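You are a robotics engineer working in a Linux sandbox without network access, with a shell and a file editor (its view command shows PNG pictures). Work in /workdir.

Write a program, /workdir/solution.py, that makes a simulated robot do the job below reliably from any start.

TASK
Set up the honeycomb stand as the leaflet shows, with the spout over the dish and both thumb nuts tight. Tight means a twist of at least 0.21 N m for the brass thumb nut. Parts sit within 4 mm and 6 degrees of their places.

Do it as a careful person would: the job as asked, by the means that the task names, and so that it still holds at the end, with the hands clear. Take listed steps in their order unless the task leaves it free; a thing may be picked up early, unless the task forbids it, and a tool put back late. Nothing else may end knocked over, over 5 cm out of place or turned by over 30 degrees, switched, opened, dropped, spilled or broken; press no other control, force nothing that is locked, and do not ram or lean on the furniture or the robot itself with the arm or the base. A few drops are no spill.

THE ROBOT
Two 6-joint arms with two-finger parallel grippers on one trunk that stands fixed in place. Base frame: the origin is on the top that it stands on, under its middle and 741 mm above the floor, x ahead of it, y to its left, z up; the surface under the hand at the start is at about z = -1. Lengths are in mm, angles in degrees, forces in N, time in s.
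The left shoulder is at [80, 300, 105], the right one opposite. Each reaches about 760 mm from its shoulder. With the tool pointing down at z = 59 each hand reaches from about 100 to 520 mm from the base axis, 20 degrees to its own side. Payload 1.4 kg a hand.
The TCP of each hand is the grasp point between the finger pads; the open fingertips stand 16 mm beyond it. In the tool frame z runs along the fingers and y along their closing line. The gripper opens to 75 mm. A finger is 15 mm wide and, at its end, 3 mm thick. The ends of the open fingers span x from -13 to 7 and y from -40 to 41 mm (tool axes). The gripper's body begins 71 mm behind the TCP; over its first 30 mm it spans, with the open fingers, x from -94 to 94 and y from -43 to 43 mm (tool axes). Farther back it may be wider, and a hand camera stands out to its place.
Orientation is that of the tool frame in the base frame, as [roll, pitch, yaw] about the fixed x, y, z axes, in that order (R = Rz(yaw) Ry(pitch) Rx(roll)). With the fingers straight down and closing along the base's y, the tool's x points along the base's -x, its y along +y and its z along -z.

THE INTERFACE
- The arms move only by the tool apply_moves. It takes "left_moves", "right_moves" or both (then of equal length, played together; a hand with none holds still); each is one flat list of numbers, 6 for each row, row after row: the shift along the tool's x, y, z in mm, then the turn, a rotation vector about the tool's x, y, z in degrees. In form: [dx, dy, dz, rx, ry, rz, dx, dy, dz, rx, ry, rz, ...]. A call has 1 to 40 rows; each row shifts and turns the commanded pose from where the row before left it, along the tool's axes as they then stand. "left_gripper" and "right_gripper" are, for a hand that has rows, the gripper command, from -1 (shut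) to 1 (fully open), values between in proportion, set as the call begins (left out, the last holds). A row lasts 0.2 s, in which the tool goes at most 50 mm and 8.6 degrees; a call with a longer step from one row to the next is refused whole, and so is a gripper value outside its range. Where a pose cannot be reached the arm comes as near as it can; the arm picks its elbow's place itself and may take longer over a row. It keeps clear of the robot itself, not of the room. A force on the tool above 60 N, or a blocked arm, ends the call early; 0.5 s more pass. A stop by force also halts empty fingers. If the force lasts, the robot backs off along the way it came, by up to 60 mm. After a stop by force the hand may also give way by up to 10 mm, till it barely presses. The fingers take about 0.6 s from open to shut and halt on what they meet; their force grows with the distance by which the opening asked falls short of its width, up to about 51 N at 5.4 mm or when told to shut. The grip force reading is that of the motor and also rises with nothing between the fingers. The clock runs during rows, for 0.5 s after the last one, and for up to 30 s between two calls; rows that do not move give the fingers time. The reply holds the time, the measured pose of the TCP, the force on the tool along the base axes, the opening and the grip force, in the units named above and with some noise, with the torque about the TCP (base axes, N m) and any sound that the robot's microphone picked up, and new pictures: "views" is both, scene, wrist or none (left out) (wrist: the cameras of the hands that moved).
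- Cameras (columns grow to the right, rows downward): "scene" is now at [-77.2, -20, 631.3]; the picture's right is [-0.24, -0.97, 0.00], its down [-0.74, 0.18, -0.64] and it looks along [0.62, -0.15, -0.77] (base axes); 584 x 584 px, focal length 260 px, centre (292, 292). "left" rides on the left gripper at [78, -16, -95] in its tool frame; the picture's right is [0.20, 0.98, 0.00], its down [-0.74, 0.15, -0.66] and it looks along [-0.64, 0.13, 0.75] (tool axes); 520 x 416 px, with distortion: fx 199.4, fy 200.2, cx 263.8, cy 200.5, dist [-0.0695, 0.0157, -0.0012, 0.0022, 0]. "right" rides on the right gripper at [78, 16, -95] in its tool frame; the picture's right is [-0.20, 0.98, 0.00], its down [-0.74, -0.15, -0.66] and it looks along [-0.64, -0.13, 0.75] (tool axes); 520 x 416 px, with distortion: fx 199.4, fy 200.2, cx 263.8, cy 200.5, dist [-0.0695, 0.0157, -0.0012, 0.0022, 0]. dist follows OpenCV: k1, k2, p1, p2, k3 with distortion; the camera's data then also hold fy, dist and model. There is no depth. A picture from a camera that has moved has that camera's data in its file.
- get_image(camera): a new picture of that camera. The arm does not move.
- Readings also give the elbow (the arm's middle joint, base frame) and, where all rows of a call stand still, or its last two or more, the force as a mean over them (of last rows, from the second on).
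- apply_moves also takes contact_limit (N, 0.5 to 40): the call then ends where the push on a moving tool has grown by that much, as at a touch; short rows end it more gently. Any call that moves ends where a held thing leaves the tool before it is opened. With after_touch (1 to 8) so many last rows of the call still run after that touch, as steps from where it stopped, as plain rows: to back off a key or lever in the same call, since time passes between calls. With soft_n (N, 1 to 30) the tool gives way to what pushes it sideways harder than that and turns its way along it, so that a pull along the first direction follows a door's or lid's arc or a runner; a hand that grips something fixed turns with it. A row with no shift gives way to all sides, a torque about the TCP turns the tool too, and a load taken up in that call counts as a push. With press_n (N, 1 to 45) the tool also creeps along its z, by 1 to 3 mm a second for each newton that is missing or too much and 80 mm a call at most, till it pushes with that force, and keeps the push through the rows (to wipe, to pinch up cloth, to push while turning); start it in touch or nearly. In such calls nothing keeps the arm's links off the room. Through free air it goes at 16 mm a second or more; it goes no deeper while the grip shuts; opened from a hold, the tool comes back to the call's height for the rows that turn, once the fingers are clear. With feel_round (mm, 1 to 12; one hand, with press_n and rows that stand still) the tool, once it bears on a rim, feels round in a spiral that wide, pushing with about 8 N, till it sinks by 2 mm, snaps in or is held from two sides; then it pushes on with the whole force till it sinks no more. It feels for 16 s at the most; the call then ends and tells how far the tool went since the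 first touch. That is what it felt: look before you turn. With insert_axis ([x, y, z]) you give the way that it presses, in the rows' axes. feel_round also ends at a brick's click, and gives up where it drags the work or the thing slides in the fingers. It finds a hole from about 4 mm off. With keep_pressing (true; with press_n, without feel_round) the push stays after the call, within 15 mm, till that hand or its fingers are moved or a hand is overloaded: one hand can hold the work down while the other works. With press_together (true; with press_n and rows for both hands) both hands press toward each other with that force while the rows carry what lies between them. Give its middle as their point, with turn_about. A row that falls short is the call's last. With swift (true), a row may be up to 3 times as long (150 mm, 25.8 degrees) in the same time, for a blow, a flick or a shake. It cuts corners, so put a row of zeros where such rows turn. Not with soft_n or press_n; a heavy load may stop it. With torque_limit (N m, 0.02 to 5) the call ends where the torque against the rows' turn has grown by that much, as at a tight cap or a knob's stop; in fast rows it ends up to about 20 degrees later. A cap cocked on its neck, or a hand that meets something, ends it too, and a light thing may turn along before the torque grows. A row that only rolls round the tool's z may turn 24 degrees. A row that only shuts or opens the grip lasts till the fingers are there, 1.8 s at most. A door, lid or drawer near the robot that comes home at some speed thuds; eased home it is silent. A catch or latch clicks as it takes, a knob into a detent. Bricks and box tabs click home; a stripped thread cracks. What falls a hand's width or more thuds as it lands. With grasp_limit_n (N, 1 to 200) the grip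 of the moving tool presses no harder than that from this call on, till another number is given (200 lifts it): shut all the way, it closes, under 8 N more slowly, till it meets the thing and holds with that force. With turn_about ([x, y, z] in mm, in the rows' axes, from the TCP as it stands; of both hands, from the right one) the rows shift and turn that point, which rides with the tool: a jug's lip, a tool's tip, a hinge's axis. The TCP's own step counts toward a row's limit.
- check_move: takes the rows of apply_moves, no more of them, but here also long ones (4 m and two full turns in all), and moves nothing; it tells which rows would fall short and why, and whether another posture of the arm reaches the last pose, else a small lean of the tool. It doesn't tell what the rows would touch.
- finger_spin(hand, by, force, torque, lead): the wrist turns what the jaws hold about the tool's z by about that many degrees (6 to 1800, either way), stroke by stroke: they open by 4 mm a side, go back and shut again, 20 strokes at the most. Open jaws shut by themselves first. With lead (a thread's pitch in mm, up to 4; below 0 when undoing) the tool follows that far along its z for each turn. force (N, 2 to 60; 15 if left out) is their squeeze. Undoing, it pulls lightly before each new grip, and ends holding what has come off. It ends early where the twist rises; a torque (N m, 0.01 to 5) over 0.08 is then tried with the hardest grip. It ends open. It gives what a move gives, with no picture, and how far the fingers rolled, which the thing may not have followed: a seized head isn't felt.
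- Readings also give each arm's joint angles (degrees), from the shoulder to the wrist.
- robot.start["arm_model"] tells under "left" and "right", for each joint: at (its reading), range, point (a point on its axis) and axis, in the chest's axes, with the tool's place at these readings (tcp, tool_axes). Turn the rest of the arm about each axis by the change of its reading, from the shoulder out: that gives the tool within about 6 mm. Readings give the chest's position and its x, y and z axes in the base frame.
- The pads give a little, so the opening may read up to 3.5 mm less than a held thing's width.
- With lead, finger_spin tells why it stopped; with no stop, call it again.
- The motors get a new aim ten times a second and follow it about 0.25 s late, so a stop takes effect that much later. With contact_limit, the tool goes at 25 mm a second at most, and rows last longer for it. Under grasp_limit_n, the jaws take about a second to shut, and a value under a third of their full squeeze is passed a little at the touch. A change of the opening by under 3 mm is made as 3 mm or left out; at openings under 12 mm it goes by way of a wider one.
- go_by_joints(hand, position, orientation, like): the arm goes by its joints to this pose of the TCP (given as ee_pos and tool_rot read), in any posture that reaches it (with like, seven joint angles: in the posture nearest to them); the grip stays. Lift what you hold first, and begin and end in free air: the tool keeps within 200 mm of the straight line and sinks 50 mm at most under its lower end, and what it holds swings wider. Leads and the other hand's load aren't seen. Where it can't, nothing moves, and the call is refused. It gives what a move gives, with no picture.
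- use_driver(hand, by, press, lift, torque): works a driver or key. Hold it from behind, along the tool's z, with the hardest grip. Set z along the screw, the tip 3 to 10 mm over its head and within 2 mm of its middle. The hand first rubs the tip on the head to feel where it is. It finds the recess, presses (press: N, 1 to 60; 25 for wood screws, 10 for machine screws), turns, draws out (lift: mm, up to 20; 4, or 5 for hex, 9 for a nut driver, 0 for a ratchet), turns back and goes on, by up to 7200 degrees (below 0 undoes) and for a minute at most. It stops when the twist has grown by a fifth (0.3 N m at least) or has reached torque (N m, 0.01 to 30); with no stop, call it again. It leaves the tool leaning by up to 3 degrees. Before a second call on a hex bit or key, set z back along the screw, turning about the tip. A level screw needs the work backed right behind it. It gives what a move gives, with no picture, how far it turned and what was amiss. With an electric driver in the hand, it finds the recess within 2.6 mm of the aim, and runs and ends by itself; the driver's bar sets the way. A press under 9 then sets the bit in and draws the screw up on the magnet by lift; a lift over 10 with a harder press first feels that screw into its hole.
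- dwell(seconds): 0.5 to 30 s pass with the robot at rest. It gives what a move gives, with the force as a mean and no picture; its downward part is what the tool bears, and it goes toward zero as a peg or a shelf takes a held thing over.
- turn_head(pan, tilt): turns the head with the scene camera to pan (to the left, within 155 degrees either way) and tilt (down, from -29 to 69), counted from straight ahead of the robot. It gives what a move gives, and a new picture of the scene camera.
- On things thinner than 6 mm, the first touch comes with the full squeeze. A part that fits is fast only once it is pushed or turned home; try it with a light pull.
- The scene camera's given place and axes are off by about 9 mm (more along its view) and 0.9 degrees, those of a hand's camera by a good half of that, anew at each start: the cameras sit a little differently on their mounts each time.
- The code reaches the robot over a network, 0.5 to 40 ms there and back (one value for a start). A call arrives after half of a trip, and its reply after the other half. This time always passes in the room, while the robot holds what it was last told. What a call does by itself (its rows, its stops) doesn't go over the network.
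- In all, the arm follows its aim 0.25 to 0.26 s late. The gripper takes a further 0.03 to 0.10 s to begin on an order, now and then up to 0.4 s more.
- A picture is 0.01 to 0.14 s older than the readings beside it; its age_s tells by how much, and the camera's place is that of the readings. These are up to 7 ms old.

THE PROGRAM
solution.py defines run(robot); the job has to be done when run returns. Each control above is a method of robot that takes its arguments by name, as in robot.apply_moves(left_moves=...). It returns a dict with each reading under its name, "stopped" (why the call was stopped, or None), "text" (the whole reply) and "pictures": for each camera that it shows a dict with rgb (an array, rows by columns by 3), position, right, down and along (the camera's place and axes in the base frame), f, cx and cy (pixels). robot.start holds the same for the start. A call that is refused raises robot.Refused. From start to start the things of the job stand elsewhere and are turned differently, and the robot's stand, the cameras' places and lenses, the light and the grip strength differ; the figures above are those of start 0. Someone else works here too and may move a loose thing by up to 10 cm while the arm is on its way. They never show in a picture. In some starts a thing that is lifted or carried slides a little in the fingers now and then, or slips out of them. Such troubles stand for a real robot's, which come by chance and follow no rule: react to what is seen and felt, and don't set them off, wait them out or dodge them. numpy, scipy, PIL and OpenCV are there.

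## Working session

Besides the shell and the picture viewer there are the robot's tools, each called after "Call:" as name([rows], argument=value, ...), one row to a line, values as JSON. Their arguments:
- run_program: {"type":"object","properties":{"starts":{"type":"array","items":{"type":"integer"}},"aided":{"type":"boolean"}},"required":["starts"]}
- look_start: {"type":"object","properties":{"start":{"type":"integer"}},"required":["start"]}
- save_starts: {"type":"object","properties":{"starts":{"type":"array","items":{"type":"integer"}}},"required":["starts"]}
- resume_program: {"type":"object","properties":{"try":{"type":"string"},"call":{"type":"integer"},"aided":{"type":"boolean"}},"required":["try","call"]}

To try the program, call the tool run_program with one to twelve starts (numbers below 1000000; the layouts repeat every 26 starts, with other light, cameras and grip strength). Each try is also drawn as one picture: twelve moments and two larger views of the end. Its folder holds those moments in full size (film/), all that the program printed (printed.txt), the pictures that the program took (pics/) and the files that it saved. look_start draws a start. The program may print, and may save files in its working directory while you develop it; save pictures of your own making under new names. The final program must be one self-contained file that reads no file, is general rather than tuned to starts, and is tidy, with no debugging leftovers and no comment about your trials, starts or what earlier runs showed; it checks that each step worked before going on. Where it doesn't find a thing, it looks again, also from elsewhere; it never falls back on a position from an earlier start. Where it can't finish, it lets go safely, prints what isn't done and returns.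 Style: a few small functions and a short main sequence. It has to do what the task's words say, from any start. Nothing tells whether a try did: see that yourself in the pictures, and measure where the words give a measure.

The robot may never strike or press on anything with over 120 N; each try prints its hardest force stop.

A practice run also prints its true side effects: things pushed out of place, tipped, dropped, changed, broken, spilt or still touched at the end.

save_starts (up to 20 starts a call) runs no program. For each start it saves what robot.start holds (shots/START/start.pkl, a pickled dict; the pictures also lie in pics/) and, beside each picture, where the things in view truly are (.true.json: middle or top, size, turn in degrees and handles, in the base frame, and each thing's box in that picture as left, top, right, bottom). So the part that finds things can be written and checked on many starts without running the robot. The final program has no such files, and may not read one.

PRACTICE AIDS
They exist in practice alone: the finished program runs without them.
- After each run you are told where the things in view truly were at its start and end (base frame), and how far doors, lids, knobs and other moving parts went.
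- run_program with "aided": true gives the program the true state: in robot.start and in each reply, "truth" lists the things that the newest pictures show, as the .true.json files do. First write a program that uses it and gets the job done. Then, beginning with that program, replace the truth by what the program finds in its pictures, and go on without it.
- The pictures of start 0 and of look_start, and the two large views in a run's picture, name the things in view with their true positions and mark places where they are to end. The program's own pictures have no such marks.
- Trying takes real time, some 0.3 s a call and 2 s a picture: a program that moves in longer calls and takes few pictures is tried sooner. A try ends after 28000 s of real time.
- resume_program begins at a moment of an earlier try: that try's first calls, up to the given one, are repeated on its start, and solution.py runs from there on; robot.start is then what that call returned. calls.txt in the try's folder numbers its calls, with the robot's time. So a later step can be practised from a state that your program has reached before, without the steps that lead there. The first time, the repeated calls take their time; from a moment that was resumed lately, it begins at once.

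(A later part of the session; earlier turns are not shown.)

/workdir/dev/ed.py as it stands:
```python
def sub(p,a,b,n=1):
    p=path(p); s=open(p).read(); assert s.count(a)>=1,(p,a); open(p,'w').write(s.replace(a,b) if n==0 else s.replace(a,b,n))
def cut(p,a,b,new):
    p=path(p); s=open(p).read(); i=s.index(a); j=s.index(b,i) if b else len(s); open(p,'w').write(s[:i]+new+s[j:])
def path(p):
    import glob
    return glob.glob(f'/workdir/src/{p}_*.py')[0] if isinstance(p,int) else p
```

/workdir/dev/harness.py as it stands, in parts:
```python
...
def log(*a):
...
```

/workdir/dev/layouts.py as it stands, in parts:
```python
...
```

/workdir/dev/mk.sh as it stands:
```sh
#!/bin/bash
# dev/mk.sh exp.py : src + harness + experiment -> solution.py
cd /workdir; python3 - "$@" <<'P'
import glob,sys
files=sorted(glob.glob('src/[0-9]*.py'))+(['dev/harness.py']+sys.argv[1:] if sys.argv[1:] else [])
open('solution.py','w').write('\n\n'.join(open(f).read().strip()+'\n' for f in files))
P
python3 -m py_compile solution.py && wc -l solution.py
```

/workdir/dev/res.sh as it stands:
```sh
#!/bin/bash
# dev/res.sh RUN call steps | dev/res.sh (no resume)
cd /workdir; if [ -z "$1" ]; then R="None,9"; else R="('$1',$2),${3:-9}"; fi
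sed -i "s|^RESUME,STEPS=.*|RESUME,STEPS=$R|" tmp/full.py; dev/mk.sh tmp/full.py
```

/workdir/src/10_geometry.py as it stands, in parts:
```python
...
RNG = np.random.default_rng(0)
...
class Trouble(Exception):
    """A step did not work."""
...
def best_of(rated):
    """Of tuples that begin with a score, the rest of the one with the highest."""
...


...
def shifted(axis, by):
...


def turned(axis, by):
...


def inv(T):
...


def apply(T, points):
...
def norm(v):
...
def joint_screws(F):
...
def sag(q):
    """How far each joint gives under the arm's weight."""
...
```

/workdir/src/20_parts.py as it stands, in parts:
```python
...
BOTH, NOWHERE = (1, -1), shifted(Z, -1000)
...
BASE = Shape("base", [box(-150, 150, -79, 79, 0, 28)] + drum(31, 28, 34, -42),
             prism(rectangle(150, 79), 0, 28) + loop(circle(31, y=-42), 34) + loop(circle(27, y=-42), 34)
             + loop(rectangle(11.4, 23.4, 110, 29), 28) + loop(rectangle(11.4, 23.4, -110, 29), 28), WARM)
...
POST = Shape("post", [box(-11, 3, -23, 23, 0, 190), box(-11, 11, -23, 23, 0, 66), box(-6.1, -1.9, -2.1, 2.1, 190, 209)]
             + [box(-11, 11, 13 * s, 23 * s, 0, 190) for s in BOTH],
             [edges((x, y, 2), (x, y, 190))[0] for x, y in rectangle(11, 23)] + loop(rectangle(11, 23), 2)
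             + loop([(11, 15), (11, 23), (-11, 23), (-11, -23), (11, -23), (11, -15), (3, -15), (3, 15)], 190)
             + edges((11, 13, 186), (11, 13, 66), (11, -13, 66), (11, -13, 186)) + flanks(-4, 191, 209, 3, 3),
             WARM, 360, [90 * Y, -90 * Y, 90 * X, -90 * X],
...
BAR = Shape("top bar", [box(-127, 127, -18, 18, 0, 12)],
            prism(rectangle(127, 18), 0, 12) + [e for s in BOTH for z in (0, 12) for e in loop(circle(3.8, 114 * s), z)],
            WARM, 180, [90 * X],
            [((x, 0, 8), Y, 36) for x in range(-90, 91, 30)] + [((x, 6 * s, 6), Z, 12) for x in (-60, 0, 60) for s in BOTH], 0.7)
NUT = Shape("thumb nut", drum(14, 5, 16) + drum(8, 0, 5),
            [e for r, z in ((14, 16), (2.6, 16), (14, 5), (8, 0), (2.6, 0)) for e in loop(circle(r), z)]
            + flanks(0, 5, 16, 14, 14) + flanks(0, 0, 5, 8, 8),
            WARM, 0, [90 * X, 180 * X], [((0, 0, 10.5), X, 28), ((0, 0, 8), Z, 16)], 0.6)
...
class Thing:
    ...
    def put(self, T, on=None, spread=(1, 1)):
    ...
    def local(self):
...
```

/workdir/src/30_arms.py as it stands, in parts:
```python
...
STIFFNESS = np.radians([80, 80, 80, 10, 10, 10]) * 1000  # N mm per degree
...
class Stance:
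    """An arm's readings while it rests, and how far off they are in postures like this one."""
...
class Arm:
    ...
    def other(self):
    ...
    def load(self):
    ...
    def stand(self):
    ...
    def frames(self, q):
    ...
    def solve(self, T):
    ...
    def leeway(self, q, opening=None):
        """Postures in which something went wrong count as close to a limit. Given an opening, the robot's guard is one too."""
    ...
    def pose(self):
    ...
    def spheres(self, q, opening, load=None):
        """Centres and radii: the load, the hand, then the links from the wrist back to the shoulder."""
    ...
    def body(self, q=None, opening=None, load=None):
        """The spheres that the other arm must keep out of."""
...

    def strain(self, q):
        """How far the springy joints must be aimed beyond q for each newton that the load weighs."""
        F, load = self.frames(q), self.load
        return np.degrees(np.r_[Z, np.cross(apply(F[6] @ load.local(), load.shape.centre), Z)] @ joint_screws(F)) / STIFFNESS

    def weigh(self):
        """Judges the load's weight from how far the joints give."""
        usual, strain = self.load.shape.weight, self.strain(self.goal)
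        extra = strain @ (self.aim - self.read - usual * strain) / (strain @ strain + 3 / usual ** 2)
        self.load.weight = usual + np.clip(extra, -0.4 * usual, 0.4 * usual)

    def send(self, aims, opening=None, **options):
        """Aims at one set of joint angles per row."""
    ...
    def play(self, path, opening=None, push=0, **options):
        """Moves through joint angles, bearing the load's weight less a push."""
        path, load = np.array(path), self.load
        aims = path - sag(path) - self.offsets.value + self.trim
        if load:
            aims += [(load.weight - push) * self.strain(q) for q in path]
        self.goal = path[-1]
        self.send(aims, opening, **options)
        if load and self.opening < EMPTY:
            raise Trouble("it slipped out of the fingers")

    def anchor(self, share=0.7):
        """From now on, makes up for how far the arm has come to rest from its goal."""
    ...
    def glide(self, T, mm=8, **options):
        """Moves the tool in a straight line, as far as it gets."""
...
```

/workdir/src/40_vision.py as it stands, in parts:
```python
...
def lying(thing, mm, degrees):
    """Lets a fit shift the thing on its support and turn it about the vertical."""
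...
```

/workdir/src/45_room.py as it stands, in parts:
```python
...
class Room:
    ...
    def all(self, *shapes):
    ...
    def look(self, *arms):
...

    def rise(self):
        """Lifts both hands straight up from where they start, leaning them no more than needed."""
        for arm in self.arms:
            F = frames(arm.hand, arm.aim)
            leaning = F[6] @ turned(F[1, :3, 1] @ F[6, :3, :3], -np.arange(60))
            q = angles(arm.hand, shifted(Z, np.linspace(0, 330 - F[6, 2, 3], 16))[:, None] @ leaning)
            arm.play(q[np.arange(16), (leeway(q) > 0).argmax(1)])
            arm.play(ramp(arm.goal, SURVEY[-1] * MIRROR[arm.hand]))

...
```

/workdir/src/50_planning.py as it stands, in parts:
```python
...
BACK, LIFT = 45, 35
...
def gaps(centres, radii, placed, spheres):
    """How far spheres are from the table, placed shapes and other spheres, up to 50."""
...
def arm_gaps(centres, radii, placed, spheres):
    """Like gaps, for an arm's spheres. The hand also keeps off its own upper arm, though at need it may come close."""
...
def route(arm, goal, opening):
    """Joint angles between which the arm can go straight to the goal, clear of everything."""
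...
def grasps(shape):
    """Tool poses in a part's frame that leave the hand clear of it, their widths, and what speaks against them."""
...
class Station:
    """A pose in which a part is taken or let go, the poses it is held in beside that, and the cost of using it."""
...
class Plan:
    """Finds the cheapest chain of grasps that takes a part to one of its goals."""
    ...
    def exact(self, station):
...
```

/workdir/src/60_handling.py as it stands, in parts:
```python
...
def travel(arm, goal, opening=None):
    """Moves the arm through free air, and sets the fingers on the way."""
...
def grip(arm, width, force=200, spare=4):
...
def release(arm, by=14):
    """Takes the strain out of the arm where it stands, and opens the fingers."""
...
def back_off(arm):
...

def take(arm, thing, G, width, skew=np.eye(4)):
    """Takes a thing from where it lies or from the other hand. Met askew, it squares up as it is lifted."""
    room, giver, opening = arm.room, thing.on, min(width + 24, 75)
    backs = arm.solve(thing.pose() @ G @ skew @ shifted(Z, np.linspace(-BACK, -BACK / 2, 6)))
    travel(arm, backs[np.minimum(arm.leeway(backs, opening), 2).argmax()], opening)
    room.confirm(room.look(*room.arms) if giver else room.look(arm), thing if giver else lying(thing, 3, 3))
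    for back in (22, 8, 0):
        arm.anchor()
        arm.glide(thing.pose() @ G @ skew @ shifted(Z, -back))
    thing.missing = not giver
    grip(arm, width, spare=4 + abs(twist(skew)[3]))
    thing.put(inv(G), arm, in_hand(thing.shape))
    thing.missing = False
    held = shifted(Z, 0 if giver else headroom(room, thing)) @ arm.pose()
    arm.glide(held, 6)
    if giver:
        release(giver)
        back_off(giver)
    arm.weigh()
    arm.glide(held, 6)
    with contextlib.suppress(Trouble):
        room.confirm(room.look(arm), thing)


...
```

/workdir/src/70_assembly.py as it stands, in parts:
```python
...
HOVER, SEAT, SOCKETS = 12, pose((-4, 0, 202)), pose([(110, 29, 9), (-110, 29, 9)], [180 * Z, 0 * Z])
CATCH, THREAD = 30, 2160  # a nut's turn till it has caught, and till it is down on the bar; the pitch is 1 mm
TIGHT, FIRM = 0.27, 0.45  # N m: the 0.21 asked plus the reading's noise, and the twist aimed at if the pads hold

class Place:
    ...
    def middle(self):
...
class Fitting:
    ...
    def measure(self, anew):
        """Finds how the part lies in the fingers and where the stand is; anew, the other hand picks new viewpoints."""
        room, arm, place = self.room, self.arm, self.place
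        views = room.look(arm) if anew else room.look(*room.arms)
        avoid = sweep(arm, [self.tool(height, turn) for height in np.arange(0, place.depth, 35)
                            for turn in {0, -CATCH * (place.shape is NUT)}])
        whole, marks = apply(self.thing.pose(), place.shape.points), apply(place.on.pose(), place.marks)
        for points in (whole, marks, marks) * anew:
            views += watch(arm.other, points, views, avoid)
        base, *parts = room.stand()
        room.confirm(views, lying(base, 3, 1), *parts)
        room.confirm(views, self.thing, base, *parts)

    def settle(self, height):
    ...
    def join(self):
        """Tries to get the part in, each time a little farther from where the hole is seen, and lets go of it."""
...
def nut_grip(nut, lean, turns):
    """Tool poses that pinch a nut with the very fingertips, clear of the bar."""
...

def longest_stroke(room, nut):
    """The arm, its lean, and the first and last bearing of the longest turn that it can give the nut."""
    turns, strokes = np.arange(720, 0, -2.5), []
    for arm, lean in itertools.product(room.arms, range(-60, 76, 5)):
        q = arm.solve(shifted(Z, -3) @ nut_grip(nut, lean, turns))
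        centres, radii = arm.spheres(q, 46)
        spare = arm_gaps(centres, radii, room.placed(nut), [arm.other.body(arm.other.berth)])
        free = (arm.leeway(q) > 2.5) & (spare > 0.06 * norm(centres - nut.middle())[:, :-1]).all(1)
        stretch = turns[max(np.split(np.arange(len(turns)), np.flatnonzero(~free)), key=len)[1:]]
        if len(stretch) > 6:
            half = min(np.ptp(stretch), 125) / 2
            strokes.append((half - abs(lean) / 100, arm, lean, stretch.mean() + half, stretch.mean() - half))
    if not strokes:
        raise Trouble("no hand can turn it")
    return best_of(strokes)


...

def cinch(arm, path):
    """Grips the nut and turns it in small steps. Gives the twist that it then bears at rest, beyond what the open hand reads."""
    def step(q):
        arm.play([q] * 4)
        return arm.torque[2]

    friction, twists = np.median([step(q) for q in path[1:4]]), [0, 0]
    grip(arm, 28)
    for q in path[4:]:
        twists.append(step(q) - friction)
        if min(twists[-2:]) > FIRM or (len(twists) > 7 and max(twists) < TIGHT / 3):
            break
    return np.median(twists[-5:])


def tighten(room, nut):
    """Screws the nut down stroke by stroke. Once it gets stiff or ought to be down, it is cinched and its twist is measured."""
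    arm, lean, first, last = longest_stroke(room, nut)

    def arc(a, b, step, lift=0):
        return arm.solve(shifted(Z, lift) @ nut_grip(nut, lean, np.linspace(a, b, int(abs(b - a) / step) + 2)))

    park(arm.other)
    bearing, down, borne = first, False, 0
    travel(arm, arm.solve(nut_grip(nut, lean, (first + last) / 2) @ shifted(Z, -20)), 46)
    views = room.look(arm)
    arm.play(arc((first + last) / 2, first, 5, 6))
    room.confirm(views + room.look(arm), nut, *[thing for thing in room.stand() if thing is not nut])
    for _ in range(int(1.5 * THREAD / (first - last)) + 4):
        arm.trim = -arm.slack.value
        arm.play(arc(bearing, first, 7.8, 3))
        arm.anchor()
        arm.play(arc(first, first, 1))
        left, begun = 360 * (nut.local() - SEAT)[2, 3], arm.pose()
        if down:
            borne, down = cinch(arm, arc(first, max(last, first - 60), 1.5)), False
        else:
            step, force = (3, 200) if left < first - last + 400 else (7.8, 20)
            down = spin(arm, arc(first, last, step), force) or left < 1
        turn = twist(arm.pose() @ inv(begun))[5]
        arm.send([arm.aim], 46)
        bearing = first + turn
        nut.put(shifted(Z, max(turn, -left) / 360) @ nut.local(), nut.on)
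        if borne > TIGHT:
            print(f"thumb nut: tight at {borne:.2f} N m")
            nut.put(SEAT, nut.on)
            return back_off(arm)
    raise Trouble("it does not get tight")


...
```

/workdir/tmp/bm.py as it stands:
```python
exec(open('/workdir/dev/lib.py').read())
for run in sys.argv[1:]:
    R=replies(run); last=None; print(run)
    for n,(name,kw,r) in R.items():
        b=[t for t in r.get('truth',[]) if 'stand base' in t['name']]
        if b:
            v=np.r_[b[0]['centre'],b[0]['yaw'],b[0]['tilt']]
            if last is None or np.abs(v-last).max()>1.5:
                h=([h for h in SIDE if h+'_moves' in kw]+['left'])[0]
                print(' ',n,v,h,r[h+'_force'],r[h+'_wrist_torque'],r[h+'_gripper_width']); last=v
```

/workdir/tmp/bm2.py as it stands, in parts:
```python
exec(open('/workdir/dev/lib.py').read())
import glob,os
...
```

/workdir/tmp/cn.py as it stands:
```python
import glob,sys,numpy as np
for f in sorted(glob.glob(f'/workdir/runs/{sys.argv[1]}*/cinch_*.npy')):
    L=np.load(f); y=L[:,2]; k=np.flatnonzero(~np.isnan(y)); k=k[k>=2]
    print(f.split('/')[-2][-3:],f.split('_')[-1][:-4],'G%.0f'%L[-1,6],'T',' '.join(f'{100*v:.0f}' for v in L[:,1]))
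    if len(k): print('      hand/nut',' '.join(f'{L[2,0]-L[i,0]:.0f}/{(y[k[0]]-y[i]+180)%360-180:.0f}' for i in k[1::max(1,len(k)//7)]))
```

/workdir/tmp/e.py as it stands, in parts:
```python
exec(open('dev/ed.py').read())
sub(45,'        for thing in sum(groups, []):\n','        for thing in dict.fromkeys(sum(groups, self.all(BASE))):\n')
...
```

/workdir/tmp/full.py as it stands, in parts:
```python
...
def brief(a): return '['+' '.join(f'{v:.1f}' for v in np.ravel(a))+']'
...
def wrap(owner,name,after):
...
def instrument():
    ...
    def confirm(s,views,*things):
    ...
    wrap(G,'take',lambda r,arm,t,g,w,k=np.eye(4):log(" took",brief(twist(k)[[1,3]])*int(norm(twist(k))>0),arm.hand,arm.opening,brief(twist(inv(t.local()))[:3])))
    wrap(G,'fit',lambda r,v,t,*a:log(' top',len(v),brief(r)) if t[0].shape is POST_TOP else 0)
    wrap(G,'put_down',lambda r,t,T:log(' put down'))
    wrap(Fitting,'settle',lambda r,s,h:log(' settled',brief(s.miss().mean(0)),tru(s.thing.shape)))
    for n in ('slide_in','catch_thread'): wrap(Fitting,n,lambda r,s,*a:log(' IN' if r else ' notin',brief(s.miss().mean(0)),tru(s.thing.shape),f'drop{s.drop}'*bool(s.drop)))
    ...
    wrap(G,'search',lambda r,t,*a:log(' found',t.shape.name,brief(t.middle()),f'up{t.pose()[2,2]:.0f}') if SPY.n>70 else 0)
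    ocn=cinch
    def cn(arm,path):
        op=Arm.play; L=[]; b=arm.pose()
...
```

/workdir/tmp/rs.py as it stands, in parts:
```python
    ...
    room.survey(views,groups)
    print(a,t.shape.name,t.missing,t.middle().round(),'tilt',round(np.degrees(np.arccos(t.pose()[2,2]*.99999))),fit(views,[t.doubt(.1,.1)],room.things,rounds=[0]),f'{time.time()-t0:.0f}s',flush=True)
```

```bash
cd /workdir && python3 - <<'P'
exec(open('dev/ed.py').read())
sub(70,"TIGHT, FIRM = 0.27, 0.45  # N m: the 0.21 asked plus the reading's noise, and the twist aimed at if the pads hold",
 "TIGHT, FIRM = 0.26, 0.45  # N m: the 0.21 asked plus the reading's noise, and the twist aimed at")
cut(70,"def cinch(","def tighten(",'''def cinch(arm, path):
    """Grips the nut and turns it in small steps, reading the twist at rest against that of the open hand. Tells whether it
    got tight. Where the twist is slow to grow, less than the firm one will do, as the stand may begin to turn along."""
    def step(q):
        arm.play([q] * 3)
        return arm.torque[2]

    friction, twists, wanted = np.median([step(q) for q in path[1:4]]), [0, 0], FIRM
    grip(arm, 28)
    for q in path[4:]:
        twists.append(step(q) - friction)
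        borne = np.median(twists[-3:])
        wanted -= 0.015 * (borne > TIGHT)
        if borne > max(wanted, TIGHT):
            print(f"thumb nut: tight at {borne:.2f} N m")
            return True
    return False


''')
sub(70,"bearing, down, borne = first, False, 0","bearing, down, tight = first, False, False")
sub(70,"borne, down = cinch(arm, arc(first, max(last, first - 60), 1.5)), False","tight, down = cinch(arm, arc(first, max(last, first - 85), 2)), False")
sub(70,'''        if borne > TIGHT:
            print(f"thumb nut: tight at {borne:.2f} N m")
            nut.put''','''        if tight:
            nut.put''')
P
sed -n '/^def spin/,/^def inspect/p' src/70_assembly.py; dev/res.sh 044_start304 478
```

```text
def spin(arm, path, force):
    """Grips the nut and turns it. Tells whether it got stiff."""
    grip(arm, 28, force)
    try:
        arm.play(path, torque_limit=(TIGHT + FIRM) / 2)
    except Trouble as stop:
        if "torque" not in str(stop):
            raise
        return True
    return False


def cinch(arm, path):
    """Grips the nut and turns it in small steps, reading the twist at rest against that of the open hand. Tells whether it
    got tight. Where the twist is slow to grow, less than the firm one will do, as the stand may begin to turn along."""
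    def step(q):
        arm.play([q] * 3)
        return arm.torque[2]

    friction, twists, wanted = np.median([step(q) for q in path[1:4]]), [0, 0], FIRM
    grip(arm, 28)
    for q in path[4:]:
        twists.append(step(q) - friction)
        borne = np.median(twists[-3:])
        wanted -= 0.015 * (borne > TIGHT)
        if borne > max(wanted, TIGHT):
            print(f"thumb nut: tight at {borne:.2f} N m")
            return True
    return False


def tighten(room, nut):
    """Screws the nut down stroke by stroke. Once it gets stiff or ought to be down, it is cinched and its twist is measured."""
    arm, lean, first, last = longest_stroke(room, nut)

    def arc(a, b, step, lift=0):
        return arm.solve(shifted(Z, lift) @ nut_grip(nut, lean, np.linspace(a, b, int(abs(b - a) / step) + 2)))

    park(arm.other)
    bearing, down, tight = first, False, False
    travel(arm, arm.solve(nut_grip(nut, lean, (first + last) / 2) @ shifted(Z, -20)), 46)
    views = room.look(arm)
    arm.play(arc((first + last) / 2, first, 5, 6))
    room.confirm(views + room.look(arm), nut, *[thing for thing in room.stand() if thing is not nut])
    for _ in range(int(1.5 * THREAD / (first - last)) + 4):
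        arm.trim = -arm.slack.value
        arm.play(arc(bearing, first, 7.8, 3))
        arm.anchor()
        arm.play(arc(first, first, 1))
        left, begun = 360 * (nut.local() - SEAT)[2, 3], arm.pose()
        if down:
            tight, down = cinch(arm, arc(first, max(last, first - 85), 2)), False
        else:
            step, force = (3, 200) if left < first - last + 400 else (7.8, 20)
            down = spin(arm, arc(first, last, step), force) or left < 1
        turn = twist(arm.pose() @ inv(begun))[5]
        arm.send([arm.aim], 46)
        bearing = first + turn
        nut.put(shifted(Z, max(turn, -left) / 360) @ nut.local(), nut.on)
        if tight:
            nut.put(SEAT, nut.on)
            return back_off(arm)
    raise Trouble("it does not get tight")


def inspect(room, place):
1887 solution.py
```

Call:
resume_program(try="044_start304", call=478, aided=true)

```text
start 304: the program ran to its end; ended at 1568 s after 172 calls; force stops 0; side effects: none; picture: runs/045_start304/film.png
truly, at the start (base frame, mm): honeycomb stand base middle [290.0, 113.0, 16.0], turned 151.0 degrees; grooved post middle [496.0, 233.0, 104.0], turned 165.0 degrees; grooved post middle [362.0, 312.0, 104.0], turned -59.0 degrees; honey dish middle [219.0, -147.0, 16.0], turned 77.0 degrees; honey gutter middle [549.0, -205.0, 10.0], turned 107.0 degrees; honeycomb frame middle [445.0, 424.0, 55.0], turned -83.0 degrees; top bar middle [377.0, -282.0, 5.0], turned 98.0 degrees; brass thumb nut middle [503.0, 66.0, 7.0], turned -86.0 degrees; brass thumb nut middle [252.0, -340.0, 7.0], turned -26.0 degrees; post holder middle [289.0, 403.0, 13.0], turned -85.0 degrees; comb holder middle [445.0, 424.0, 10.0], turned -83.0 degrees
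truly, at the end (base frame, mm): honeycomb stand base middle [267.0, 84.0, 16.0], turned 133.0 degrees; grooved post middle [321.0, -15.0, 113.0], turned 133.0 degrees; grooved post middle [170.0, 143.0, 113.0], turned -47.0 degrees; honey gutter middle [261.0, 79.0, 85.0], turned 133.0 degrees; honeycomb frame middle [246.0, 64.0, 146.0], turned 134.0 degrees; top bar middle [246.0, 64.0, 204.0], turned -46.0 degrees; brass thumb nut middle [324.0, -18.0, 218.0], turned -106.0 degrees; brass thumb nut middle [168.0, 146.0, 218.0], turned 77.0 degrees; post holder middle [289.0, 403.0, 13.0], turned -85.0 degrees; comb holder middle [445.0, 424.0, 10.0], turned -83.0 degrees
```

```bash
cd /workdir && tail -7 runs/045*/out.txt | cut -c1-200; python3 tmp/cn.py 045; python3 tmp/bm.py 045_start304
```

```text
[517 1286s 1171r]  conf thumb nut 2 [1.1] [0.1 0.3 0.0] 0.1
[609 1514s 1457r] STOP stopped in row 4 (right hand): the torque grew by the amount asked; the commanded pose is now the measured one
[609 1514s 1457r] TEXT stopped in row 4 (right hand): the torque grew by the amount asked; the commanded pose is now the measured one
[644 1553s 1542r] PRINT thumb nut: tight at 0.31 N m
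[644 1553s 1542r] CINCH 30 1.00
[647 1556s 1546r]  insp 2 1.0 [-2.2 -2.1 -1.3 -1.8 1.1 0.0] [-113.5 27.9 219.0]y121t0 [112.9 30.1 219.0]y-56t0
[650 1568s 1554r] FINAL dish  | post [-109.2 28.0 114.0]y0t0 [109.3 30.7 114.0]y-180t0 | tter [0.4 7.8 86.0]y0t0 | rame [-0.3 29.0 147.0]y1t0 |  bar [-0.3 29.0 205.0]y-179t0 |  nut [-113.5 27.9 219.0]
304 644 G57 T 0 2 3 10 8 15 16 18 16 20 28 25 31 33 31 25 34 33 24 25 25 42 28 27 27 31 33 37 33 30
      hand/nut 3/3 11/10 18/17 25/25 33/32 41/40 48/47
045_start304
  479 [290. 113.  16. 151.   0.] left [0.9, -0.1, 0.3] [-0.01, 0.01, 0.04] 45.8
  630 [287. 110.  16. 149.   0.] right [1.1, -0.6, 2.0] [0.08, -0.03, 0.25] 26.8
  632 [285. 108.  16. 148.   0.] right [1.5, 1.3, 0.8] [0.06, 0.06, 0.33] 26.8
  633 [283. 105.  16. 147.   0.] right [0.5, 1.5, 1.3] [0.01, 0.03, 0.24] 26.8
  634 [282. 103.  16. 145.   0.] right [0.7, 1.4, 1.4] [0.02, 0.03, 0.25] 26.8
  637 [279.  99.  16. 143.   0.] right [0.0, -0.2, 1.0] [0.0, -0.08, 0.28] 26.8
  638 [277.  97.  16. 142.   0.] right [-0.2, 1.5, 0.5] [-0.09, -0.06, 0.27] 26.8
  639 [275.  94.  16. 140.   0.] right [-0.4, -0.9, 0.8] [0.01, -0.08, 0.27] 26.8
  641 [272.  91.  16. 138.   0.] right [0.0, 1.2, -0.1] [-0.08, -0.11, 0.33] 26.8
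  643 [269.  87.  16. 135.   0.] right [0.5, 0.0, -0.3] [-0.06, -0.11, 0.33] 26.8
  644 [267.  84.  16. 133.   0.] right [-0.2, 1.0, 1.1] [0.0, -0.11, 0.3] 26.8
```

```bash
cd /workdir && python3 - <<'P'
exec(open('dev/ed.py').read())
cut(60,"def take(","    thing.missing = not giver",'''def reach(arm, thing, G, width):
    """Brings the open fingers round a thing, after a last look at it."""
    room, opening = arm.room, min(width + 24, 75)
    backs = arm.solve(thing.pose() @ G @ shifted(Z, np.linspace(-BACK, -BACK / 2, 6)))
    travel(arm, backs[np.minimum(arm.leeway(backs, opening), 2).argmax()], opening)
    if thing.on in room.arms:
        room.confirm(room.look(*room.arms), thing)
    elif thing.on:
        room.confirm_stand(room.look(*room.arms))
    else:
        room.confirm(room.look(arm), lying(thing, 3, 3))
    for back in (22, 8, 0):
        arm.anchor()
        arm.glide(thing.pose() @ G @ shifted(Z, -back))


def take(arm, thing, G, width, skew=np.eye(4)):
    """Takes a thing from where it lies or from the other hand. Met askew, it squares up as it is lifted."""
    room, giver = arm.room, thing.on
    reach(arm, thing, G @ skew, width)
''')
sub(45,'''    def rise(self):''','''    def confirm_stand(self, views):
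        base, *parts = self.stand()
        self.confirm(views, lying(base, 3, 1), *parts)

    def rise(self):''')
sub(70,'''        base, *parts = room.stand()
        room.confirm(views, lying(base, 3, 1), *parts)
        room.confirm(views, self.thing, base, *parts)
''','''        room.confirm_stand(views)
        room.confirm(views, self.thing, *room.stand())
''')
sub(70,"def spin(",'''def holds(arm, nut, avoid):
    """Rated grasps of the bar and the posts, away from the nut and clear of the given spheres."""
    room = arm.room
    for thing in room.all(BAR, POST):
        costs = Plan(room, thing, [], []).exact(Station("table", thing.pose(), 0))[room.arms.index(arm)]
        for cost, G, width, _ in zip(costs, *grasps(thing.shape)):
            tools = thing.pose() @ G @ shifted(Z, (0, -BACK))
            if cost < 7 and norm(tools[0, :2, 3] - nut.middle()[:2]) > 100:
                gap = gaps(*arm.spheres(arm.solve(tools), 75), [], np.vstack(avoid)).min()
                if gap > 12:
                    yield gap / 20 - cost, thing, G, width


def steady(arm, nut, avoid):
    """Closes a hand loosely round the stand, lest that turn along with the nut. Tells whether the hand can get there."""
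    for _, thing, G, width in sorted(holds(arm, nut, avoid), key=lambda hold: -hold[0])[:2]:
        with contextlib.suppress(NoWay):
            reach(arm, thing, G, width)
            arm.send([arm.aim], width + 4)
            return True
    return False


def spin(''')
sub(70,'''shifted(Z, -20)), 46)
    views = room.look(arm)
''','''shifted(Z, -20)), 46)
    steadied = steady(arm.other, nut, [arm.body(q, 46) for q in (arm.goal, *arc(first, last, 15))])
    views = room.look(arm)
''')
sub(70,'''            nut.put(SEAT, nut.on)
            return back_off(arm)''','''            nut.put(SEAT, nut.on)
            if steadied:
                release(arm.other, 20)
                back_off(arm.other)
            return back_off(arm)''')
s=open('tmp/full.py').read()
s=s.replace("    ocn=cinch\n","    wrap(G,'steady',lambda r,arm,*a:log(' steady',r,arm.hand,arm.opening,brief(apply(inv(arm.room.all(BASE)[0].pose()),arm.pose()[:3,3])),SPY.last[arm.hand+'_force']))\n    ocn=cinch\n")
open('tmp/full.py','w').write(s)
P
dev/mk.sh; head -8 dev/lib.py | cut -c1-200; cat > tmp/hold.py <<'P'
exec(open('/workdir/dev/lib.py').read())
import glob,re
done=set()
for d in sorted(glob.glob('/workdir/runs/0[34]*_start*'),reverse=True):
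    lay=int(d.split('start')[-1])%26
    if lay in done or not os.path.exists(d+'/out.txt'): continue
    ns=re.findall(r'\[(\d+) [^\]]*\] checkpoint thumb nut',open(d+'/out.txt').read())
    if not ns: continue
    done.add(lay); room=pickle.load(open(f'{d}/ck_{ns[0]}.pkl','rb'))['room']; o=[]
    for nut,post in zip(room.all(NUT),room.all(POST)):
        nut.put(SEAT@shifted(Z,6),post); arm,lean,first,last=longest_stroke(room,nut); t0=time.time()
        qs=[arm.solve(nut_grip(nut,lean,(first+last)/2)@shifted(Z,-20)),*arm.solve(nut_grip(nut,lean,np.linspace(first,last,10)))]
        H=sorted(holds(arm.other,nut,[arm.body(q,46) for q in qs]),key=lambda h:-h[0])
        o.append(f'{arm.hand[0]}{lean} n{len(H)} '+(f'{H[0][0]:.1f} {H[0][1].shape.name}' if H else 'NONE')+f' {time.time()-t0:.0f}s')
    print(lay,' | '.join(o),flush=True)
P
python3 tmp/hold.py
```

```text
1802 solution.py
import os; os.environ['OMP_NUM_THREADS']='1'; os.environ['OPENBLAS_NUM_THREADS']='1'
import glob,sys,pickle,time,types
sys.path.insert(0,'/workdir/dev')
for _f in sorted(glob.glob('/workdir/src/[0-9]*.py')): exec(compile(open(_f).read(),_f,'exec'))
from mont import montage
import layouts
np.set_printoptions(precision=2,suppress=True,linewidth=200)
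NAMES={'honeycomb stand base':BASE,'grooved post':POST,'honey dish':DISH,'honey gutter':GUTTER,'honeycomb frame':FRAME,'top bar':BAR,'brass thumb nut':NUT,'comb holder':CRADLE,'post holder':BLOCK,'hon
18 l45 n0 NONE 0s | r60 n0 NONE 0s
0 r35 n103 2.4 post 0s | l50 n113 2.4 post 1s
24 l75 n50 2.3 post 0s | l55 n0 NONE 0s
23 l45 n44 2.4 post 0s | l45 n0 NONE 0s
22 l50 n60 2.4 post 0s | r55 n0 NONE 0s
21 r45 n6 0.6 post 0s | l45 n0 NONE 0s
15 l75 n0 NONE 0s | l45 n16 1.3 post 0s
14 r55 n0 NONE 0s | l45 n39 0.8 post 0s
12 l40 n0 NONE 0s | r45 n54 2.3 post 0s
11 r35 n120 2.4 post 1s | l40 n111 2.4 post 1s
10 l35 n6 -0.2 post 0s | r55 n0 NONE 0s
8 r40 n0 NONE 0s | l45 n36 2.2 post 0s
17 r40 n0 NONE 0s | r50 n46 2.0 post 0s
16 r75 n9 1.5 post 0s | l50 n39 2.1 post 0s
13 l40 n80 2.4 post 0s | l45 n0 NONE 0s
9 r55 n49 2.4 post 0s | l50 n62 2.4 post 0s
4 l40 n0 NONE 0s | r75 n0 NONE 0s
3 r45 n0 NONE 0s | r45 n55 2.3 post 0s
2 r35 n87 2.4 post 0s | l50 n68 2.4 post 0s
1 r40 n55 2.3 post 0s | r45 n0 NONE 0s
7 r45 n13 2.0 post 0s | l50 n60 2.4 post 0s
6 l45 n0 NONE 0s | l45 n53 2.2 post 0s
5 r45 n0 NONE 0s | l75 n0 NONE 0s
25 r55 n0 NONE 0s | l45 n0 NONE 0s
20 r60 n11 1.3 post 0s | l50 n53 2.4 post 0s
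19 l35 n81 2.4 post 0s | r40 n53 2.4 top bar 0s
```

```bash
cd /workdir && cat > tmp/hold.py <<'P'
exec(open('/workdir/dev/lib.py').read())
import glob,re,inspect as I
S=open('src/70_assembly.py').read()
exec(S[S.index('def longest_stroke'):S.index('def steady')].replace('return best_of(strokes)','return strokes').replace('> 100:','> 100*(thing.shape is BAR)-1:').replace('cost < 7','cost < 9'))
done=set()
for d in sorted(glob.glob('/workdir/runs/0[34]*_start*'),reverse=True):
    lay=int(d.split('start')[-1])%26
    if lay in done or not os.path.exists(d+'/out.txt'): continue
    ns=re.findall(r'\[(\d+) [^\]]*\] checkpoint thumb nut',open(d+'/out.txt').read())
    if not ns: continue
    done.add(lay); room=pickle.load(open(f'{d}/ck_{ns[0]}.pkl','rb'))['room']
    for nut,post in zip(room.all(NUT),room.all(POST)): nut.put(NOWHERE)
    for nut,post in zip(room.all(NUT),room.all(POST)):
        nut.put(SEAT@shifted(Z,6),post); st=sorted(longest_stroke(room,nut),key=lambda s:-s[0]); o=[]
        for k,(_,arm,lean,first,last) in enumerate(st):
            qs=[arm.solve(nut_grip(nut,lean,(first+last)/2)@shifted(Z,-20)),*arm.solve(nut_grip(nut,lean,np.linspace(first,last,10)))]
            H=sorted(holds(arm.other,nut,[arm.body(q,46) for q in qs]),key=lambda h:-h[0])
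            if k==0 or H: o.append(f'#{k} {arm.hand[0]}{lean} {first-last:.0f} n{len(H)} '+(f'{H[0][0]:.1f} {H[0][1].shape.name} {H[0][1] is post}' if H else 'NONE'))
            if H: break
        if k or not H or H[0][0]<0: print(lay,nut.middle()[:2].round(),' | '.join(o),flush=True)
P
time python3 tmp/hold.py
```

```text
18 [376.  37.] #0 l45 118 n0 NONE | #1 r50 115 n36 1.4 post False
18 [177. 146.] #0 r60 125 n0 NONE
24 [396.   0.] #0 l55 125 n0 NONE | #17 l35 90 n3 -0.1 post True
23 [194. -10.] #0 l45 125 n0 NONE | #18 l30 108 n1 -4.2 post True
22 [397. -11.] #0 r55 125 n0 NONE | #7 l65 115 n3 0.4 post True
21 [175. -46.] #0 l45 125 n0 NONE | #25 r-45 22 n1 -2.6 post True
15 [ 185. -168.] #0 l75 110 n0 NONE | #7 r35 82 n12 1.5 post False
14 [233.  96.] #0 r55 125 n0 NONE | #19 l25 88 n1 -2.3 post True
12 [216. -17.] #0 l40 125 n0 NONE | #24 l-45 22 n4 -0.0 post False
10 [369. 153.] #0 l35 125 n6 -0.2 post False
10 [141. 132.] #0 r55 125 n0 NONE
8 [177.  41.] #0 r40 125 n0 NONE
17 [127. 106.] #0 r40 108 n0 NONE | #1 l35 100 n1 -3.8 post False
4 [415. 193.] #0 l40 125 n0 NONE | #5 r75 92 n1 -5.8 post False
4 [192. 237.] #0 r75 120 n0 NONE
3 [ 355. -102.] #0 r45 125 n7 -0.2 post True
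1 [ 375. -127.] #0 r45 125 n7 -0.2 post True
5 [ 422. -190.] #0 r45 125 n0 NONE | #4 l75 92 n2 -2.5 post False
5 [ 199. -239.] #0 l75 122 n0 NONE
25 [153. 128.] #0 r55 125 n0 NONE
25 [381. 109.] #0 l45 122 n0 NONE | #3 r75 98 n17 2.1 post False
real	2m23.369s
user	2m18.337s
sys	0m4.992s
```

```bash
cd /workdir && cp bak/src_10/45_room.py bak/src_10/60_handling.py src/ && python3 - <<'P'
exec(open('dev/ed.py').read())
sub(70,'''        room.confirm_stand(views)
        room.confirm(views, self.thing, *room.stand())
''','''        base, *parts = room.stand()
        room.confirm(views, lying(base, 3, 1), *parts)
        room.confirm(views, self.thing, base, *parts)
''')
cut(70,"def holds(","def spin(",'''def fingerholds(arm, nut, avoid):
    """Tool poses that set the fingertips on the base, clear of all else and of the given spheres. The best come first."""
    room, base, n = arm.room, arm.room.all(BASE)[0], 12000
    spots = apply(base.pose(), RNG.uniform((-138, -67, 28), (138, 67, 28), (n, 3)))
    tools = pose(spots, RNG.uniform(-1, 1, (n, 3)) * (50, 50, 0)) @ turned(Z, RNG.uniform(0, 360, n)) @ pose(16 * Z, 180 * X)
    tools, spare = tools[arm.leeway(arm.solve(tools)) > 5], 25
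    for above, placed in ((tools, room.placed(base)), (shifted(Z, LIFT) @ tools, room.placed())):
        q = arm.solve(above)
        spare = np.minimum(spare, arm_gaps(*arm.spheres(q, 12), placed, avoid).min(1) * (arm.leeway(q, 12) > 4))
    merit = spare + norm(tools[:, :2, 3] - nut.middle()[:2]) / 12 - 10 * tools[:, 2, 2]
    return tools[[k for k in np.argsort(-merit) if spare[k] > 10]]


def steady(arm, nut, avoid):
    """Presses on the base, lest the stand turn along with the nut. Tells whether the hand can get there."""
    for T in fingerholds(arm, nut, avoid)[:2]:
        with contextlib.suppress(NoWay):
            travel(arm, arm.solve(shifted(Z, LIFT) @ T), 12)
            arm.glide(T, 5)
            arm.play([arm.goal] * 3, push=6)
            if abs(arm.pose()[2, 3] - T[2, 3]) > 10:
                raise Trouble("the hand does not rest on the base")
            return True
    return False


''')
sub(70,'''                release(arm.other, 20)
                back_off(arm.other)
''','''                arm.other.glide(shifted(Z, LIFT) @ arm.other.pose(), 5)
''')
cut(30,"    def strain(","    def weigh(",'''    def strain(self, q):
        """How far the springy joints must be aimed beyond q to bear one newton, at the load or else at the fingertips."""
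        F, load = self.frames(q), self.load
        point = apply(F[6], apply(load.local(), load.shape.centre) if load else 16 * Z)
        return np.degrees(np.r_[Z, np.cross(point, Z)] @ joint_screws(F)) / STIFFNESS

''')
sub(30,'''        if load:
            aims += [(load.weight - push) * self.strain(q) for q in path]''','''        if load or push:
            aims += [((load.weight if load else 0) - push) * self.strain(q) for q in path]''')
P
cat > tmp/hold.py <<'P'
exec(open('/workdir/dev/lib.py').read())
import glob,re
done=set()
for d in sorted(glob.glob('/workdir/runs/0[34]*_start*'),reverse=True):
    lay=int(d.split('start')[-1])%26
    if lay in done or not os.path.exists(d+'/out.txt'): continue
    ns=re.findall(r'\[(\d+) [^\]]*\] checkpoint thumb nut',open(d+'/out.txt').read())
    if not ns: continue
    done.add(lay); room=pickle.load(open(f'{d}/ck_{ns[0]}.pkl','rb'))['room']; o=[]
    for nut in room.all(NUT): nut.put(NOWHERE)
    for nut,post in zip(room.all(NUT),room.all(POST)):
        nut.put(SEAT@shifted(Z,6),post); arm,lean,first,last=longest_stroke(room,nut); t0=time.time()
        qs=[arm.solve(nut_grip(nut,lean,(first+last)/2)@shifted(Z,-20)),*arm.solve(nut_grip(nut,lean,np.linspace(first,last,10)))]
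        av=[arm.body(q,46) for q in qs]; h=arm.other
        try: H=fingerholds(h,nut,av)
        except Exception as e: o.append(repr(e)[:60]); continue
        s=f'{arm.hand[0]}{lean} n{len(H)} '
        if len(H):
            arm.goal=qs[0]; arm.stance=Stance(arm,qs[0]-arm.offsets.value-sag(qs[0])); h.goal=h.berth
            try: w=len(route(h,h.solve(shifted(Z,LIFT)@H[0]),75))
            except NoWay: w='NOWAY'
            g=arm_gaps(*h.spheres(h.solve(shifted(Z,LIFT)@H[:1]),75),room.placed(),av).min()
            s+=f'lever {norm(H[0,:2,3]-nut.middle()[:2]):.0f} tilt {np.degrees(np.arccos(-H[0,2,2])):.0f} gap75 {g:.0f} route {w}'
        o.append(s+f' {time.time()-t0:.0f}s')
    print(lay,' | '.join(o),flush=True)
P
time python3 tmp/hold.py
```

```text
18 l45 n2 lever 53 tilt 43 gap75 -7 route 4 2s | r60 n110 lever 231 tilt 32 gap75 20 route 2 4s
0 r35 n169 lever 268 tilt 22 gap75 14 route 4 2s | l50 n145 lever 264 tilt 17 gap75 23 route 4 3s
24 l75 n67 lever 257 tilt 20 gap75 25 route 4 1s | l55 n0  1s
23 l45 n228 lever 268 tilt 15 gap75 26 route 3 2s | l45 n210 lever 244 tilt 29 gap75 27 route 3 2s
22 l50 n162 lever 267 tilt 21 gap75 22 route 4 1s | r55 n175 lever 256 tilt 18 gap75 29 route 2 3s
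21 r45 n4 lever 200 tilt 52 gap75 -2 route 4 2s | l45 n214 lever 250 tilt 8 gap75 2 route 2 2s
15 l75 n1 lever 66 tilt 57 gap75 -4 route 3 4s | l45 n26 lever 237 tilt 25 gap75 26 route 5 3s
14 r55 n133 lever 231 tilt 9 gap75 5 route 2 3s | l45 n8 lever 260 tilt 51 gap75 5 route 3 1s
12 l40 n232 lever 264 tilt 24 gap75 13 route 2 2s | r45 n13 lever 257 tilt 48 gap75 5 route 4 2s
11 r35 n45 lever 256 tilt 17 gap75 8 route 3 1s | l40 n70 lever 268 tilt 14 gap75 28 route 2 2s
10 l35 n154 lever 239 tilt 22 gap75 19 route 3 1s | r55 n1 lever 201 tilt 43 gap75 1 route 3 3s
8 r40 n3 lever 249 tilt 5 gap75 -4 route 3 2s | l45 n176 lever 262 tilt 33 gap75 30 route 2 1s
17 r40 n80 lever 251 tilt 36 gap75 16 route 2 3s | r50 n115 lever 266 tilt 21 gap75 18 route 3 2s
16 r75 n108 lever 273 tilt 10 gap75 32 route 2 2s | l50 n122 lever 260 tilt 25 gap75 10 route 4 1s
13 l40 n72 lever 271 tilt 29 gap75 28 route 2 1s | l45 n43 lever 96 tilt 24 gap75 29 route 2 1s
9 r55 n156 lever 268 tilt 22 gap75 15 route 4 3s | l50 n127 lever 263 tilt 27 gap75 20 route 3 2s
4 l40 n0  0s | r75 n0  4s
3 r45 n12 lever 106 tilt 64 gap75 -1 route 3 1s | r45 n119 lever 262 tilt 35 gap75 30 route 3 1s
2 r35 n116 lever 266 tilt 6 gap75 28 route 3 3s | l50 n119 lever 269 tilt 24 gap75 27 route 4 3s
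1 r40 n119 lever 265 tilt 30 gap75 23 route 3 1s | r45 n3 lever 73 tilt 47 gap75 -5 route 4 1s
7 r45 n151 lever 269 tilt 20 gap75 10 route 3 3s | l50 n163 lever 266 tilt 29 gap75 31 route 4 2s
6 l45 n6 lever 109 tilt 54 gap75 4 route 4 1s | l45 n149 lever 264 tilt 19 gap75 31 route 4 1s
5 r45 n2 lever 195 tilt 55 gap75 -4 route 3 1s | l75 n7 lever 200 tilt 42 gap75 3 route 2 4s
25 r55 n114 lever 257 tilt 12 gap75 30 route 2 3s | l45 n2 lever 71 tilt 51 gap75 -4 route 4 2s
20 r60 n155 lever 271 tilt 13 gap75 13 route 3 3s | l50 n145 lever 260 tilt 34 gap75 26 route 3 1s
19 l35 n100 lever 257 tilt 9 gap75 29 route 2 1s | r40 n124 lever 273 tilt 18 gap75 35 route 2 2s
real	2m17.379s
user	1m39.624s
sys	0m36.306s
```

```bash
cd /workdir && python3 - <<'P'
exec(open('dev/ed.py').read())
sub(70,'''    for above, placed in ((tools, room.placed(base)), (shifted(Z, LIFT) @ tools, room.placed())):
        q = arm.solve(above)
        spare = np.minimum(spare, arm_gaps(*arm.spheres(q, 12), placed, avoid).min(1) * (arm.leeway(q, 12) > 4))
''','''    for height, opening in ((0, 12), (LIFT, arm.opening)):
        q = arm.solve(shifted(Z, height) @ tools)
        gap = arm_gaps(*arm.spheres(q, opening), room.placed(None if height else base), [np.vstack(avoid) + (0, 0, 0, 20)])
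        spare = np.minimum(spare, gap.min(1) * (arm.leeway(q, opening) > 4))
''')
P
sed -i "s/h=arm.other$/h=arm.other; h.opening=46/" tmp/hold.py; python3 tmp/hold.py | tr '|' '\n' | grep -c "lever"; python3 - <<'P'
exec(open('/workdir/dev/lib.py').read())
room=pickle.load(open('/workdir/runs/044_start304/ck_478.pkl','rb'))['room']
b=room.all(BASE)[0]; b.put(shifted(X,2000)@b.pose()); a=room.arms[0]
print(fingerholds(a,room.all(NUT)[0],[a.other.body()]).shape)
P
dev/res.sh 044_start304 478
```

```text
41
(0, 4, 4)
1919 solution.py
```

Call:
resume_program(try="044_start304", call=478, aided=true)

```text
start 304: the program ran to its end; ended at 4611 s after 1117 calls; force stops 0; side effects: none; picture: runs/046_start304/film.png
truly, at the start (base frame, mm): honeycomb stand base middle [290.0, 113.0, 16.0], turned 151.0 degrees; grooved post middle [496.0, 233.0, 104.0], turned 165.0 degrees; grooved post middle [362.0, 312.0, 104.0], turned -59.0 degrees; honey dish middle [219.0, -147.0, 16.0], turned 77.0 degrees; honey gutter middle [549.0, -205.0, 10.0], turned 107.0 degrees; honeycomb frame middle [445.0, 424.0, 55.0], turned -83.0 degrees; top bar middle [377.0, -282.0, 5.0], turned 98.0 degrees; brass thumb nut middle [503.0, 66.0, 7.0], turned -86.0 degrees; brass thumb nut middle [252.0, -340.0, 7.0], turned -26.0 degrees; post holder middle [289.0, 403.0, 13.0], turned -85.0 degrees; comb holder middle [445.0, 424.0, 10.0], turned -83.0 degrees
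truly, at the end (base frame, mm): honeycomb stand base middle [269.0, 94.0, 16.0], turned 134.0 degrees; grooved post middle [325.0, -3.0, 113.0], turned 134.0 degrees; grooved post middle [173.0, 154.0, 113.0], turned -47.0 degrees; honey gutter middle [264.0, 89.0, 85.0], turned 134.0 degrees; honeycomb frame middle [250.0, 76.0, 146.0], turned 134.0 degrees; top bar middle [250.0, 76.0, 204.0], turned -46.0 degrees; brass thumb nut middle [329.0, -5.0, 218.0], turned -106.0 degrees; brass thumb nut middle [172.0, 158.0, 218.0], turned 75.0 degrees
```

```bash
cd /workdir && tail -10 runs/046*/out.txt | cut -c1-200; python3 tmp/cn.py 046; python3 tmp/bm.py 046_start304
```

```text
[1594 4608s 3113r]  conf thumb nut 1 [0.3] [0.0 0.0 0.0] 0.0
[1594 4608s 3113r] PRINT thumb nut: the thumb nut is not where it was
[1595 4611s 3115r] Traceback (most recent call last):
  File "solution.py", line 1913, in run
    for _ in range(min(STEPS,len(left))): persist(room,install,left[0]); left.pop(0)
                                          ~~~~~~~^^^^^^^^^^^^^^^^^^^^^^
  File "solution.py", line 1435, in persist
    raise Trouble("too many mishaps")
<run_path>.Trouble: too many mishaps

304 641 G57 T -1 1 3 14 14 14 13 13 16 17 18 18 25 27 25 25 26 27 30 24 33 24 22 23 40 35 42 28 30 39 34 26
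      hand/nut 3/3 11/11 18/18 25/25 32/33 40/40 48/48
046_start304
  479 [290. 113.  16. 151.   0.] left [1.1, 0.9, 2.6] [-0.02, 0.02, 0.01] 45.8
  625 [288. 111.  16. 150.   0.] right [0.7, -0.1, 1.3] [0.02, -0.07, 0.25] 26.8
  626 [287. 109.  16. 149.   0.] right [0.8, -0.8, 1.8] [0.03, -0.01, 0.26] 26.8
  627 [285. 108.  16. 147.   0.] right [0.5, 0.0, 0.4] [0.03, -0.07, 0.27] 26.8
  629 [283. 105.  16. 146.   0.] right [0.3, 1.0, 0.9] [0.07, -0.08, 0.24] 26.8
  631 [280. 102.  16. 144.   0.] right [0.4, 1.1, 1.9] [0.05, -0.04, 0.24] 26.8
  632 [278.  99.  16. 142.   0.] right [-1.1, 0.5, 0.3] [0.09, -0.09, 0.22] 26.8
  633 [277.  97.  16. 141.   0.] right [0.4, 1.8, 0.0] [0.02, -0.09, 0.23] 26.8
  635 [275.  94.  16. 139.   0.] right [0.5, 2.4, 0.1] [-0.1, -0.06, 0.35] 26.8
  636 [273.  92.  16. 138.   0.] right [0.5, 1.6, 0.1] [-0.08, -0.07, 0.42] 26.8
  637 [272.  90.  16. 137.   0.] right [-0.9, 2.0, -0.2] [-0.08, -0.12, 0.28] 26.8
  638 [269.  87.  16. 135.   0.] right [-0.5, 0.3, 0.6] [0.02, -0.15, 0.3] 26.8
  640 [265.  83.  16. 132.   0.] right [-0.2, 0.7, -0.6] [0.02, -0.17, 0.34] 26.8
  641 [263.  81.  16. 130.   0.] right [-0.7, 0.3, 0.3] [0.01, -0.16, 0.26] 26.8
  660 [265.  84.  16. 129.   0.] right [-4.5, -2.9, 0.3] [-0.17, -0.06, -0.87] 46.2
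  664 [269.  94.  16. 134.   0.] right [0.0, -2.0, 1.7] [-0.15, -0.06, -0.22] 0.0
```

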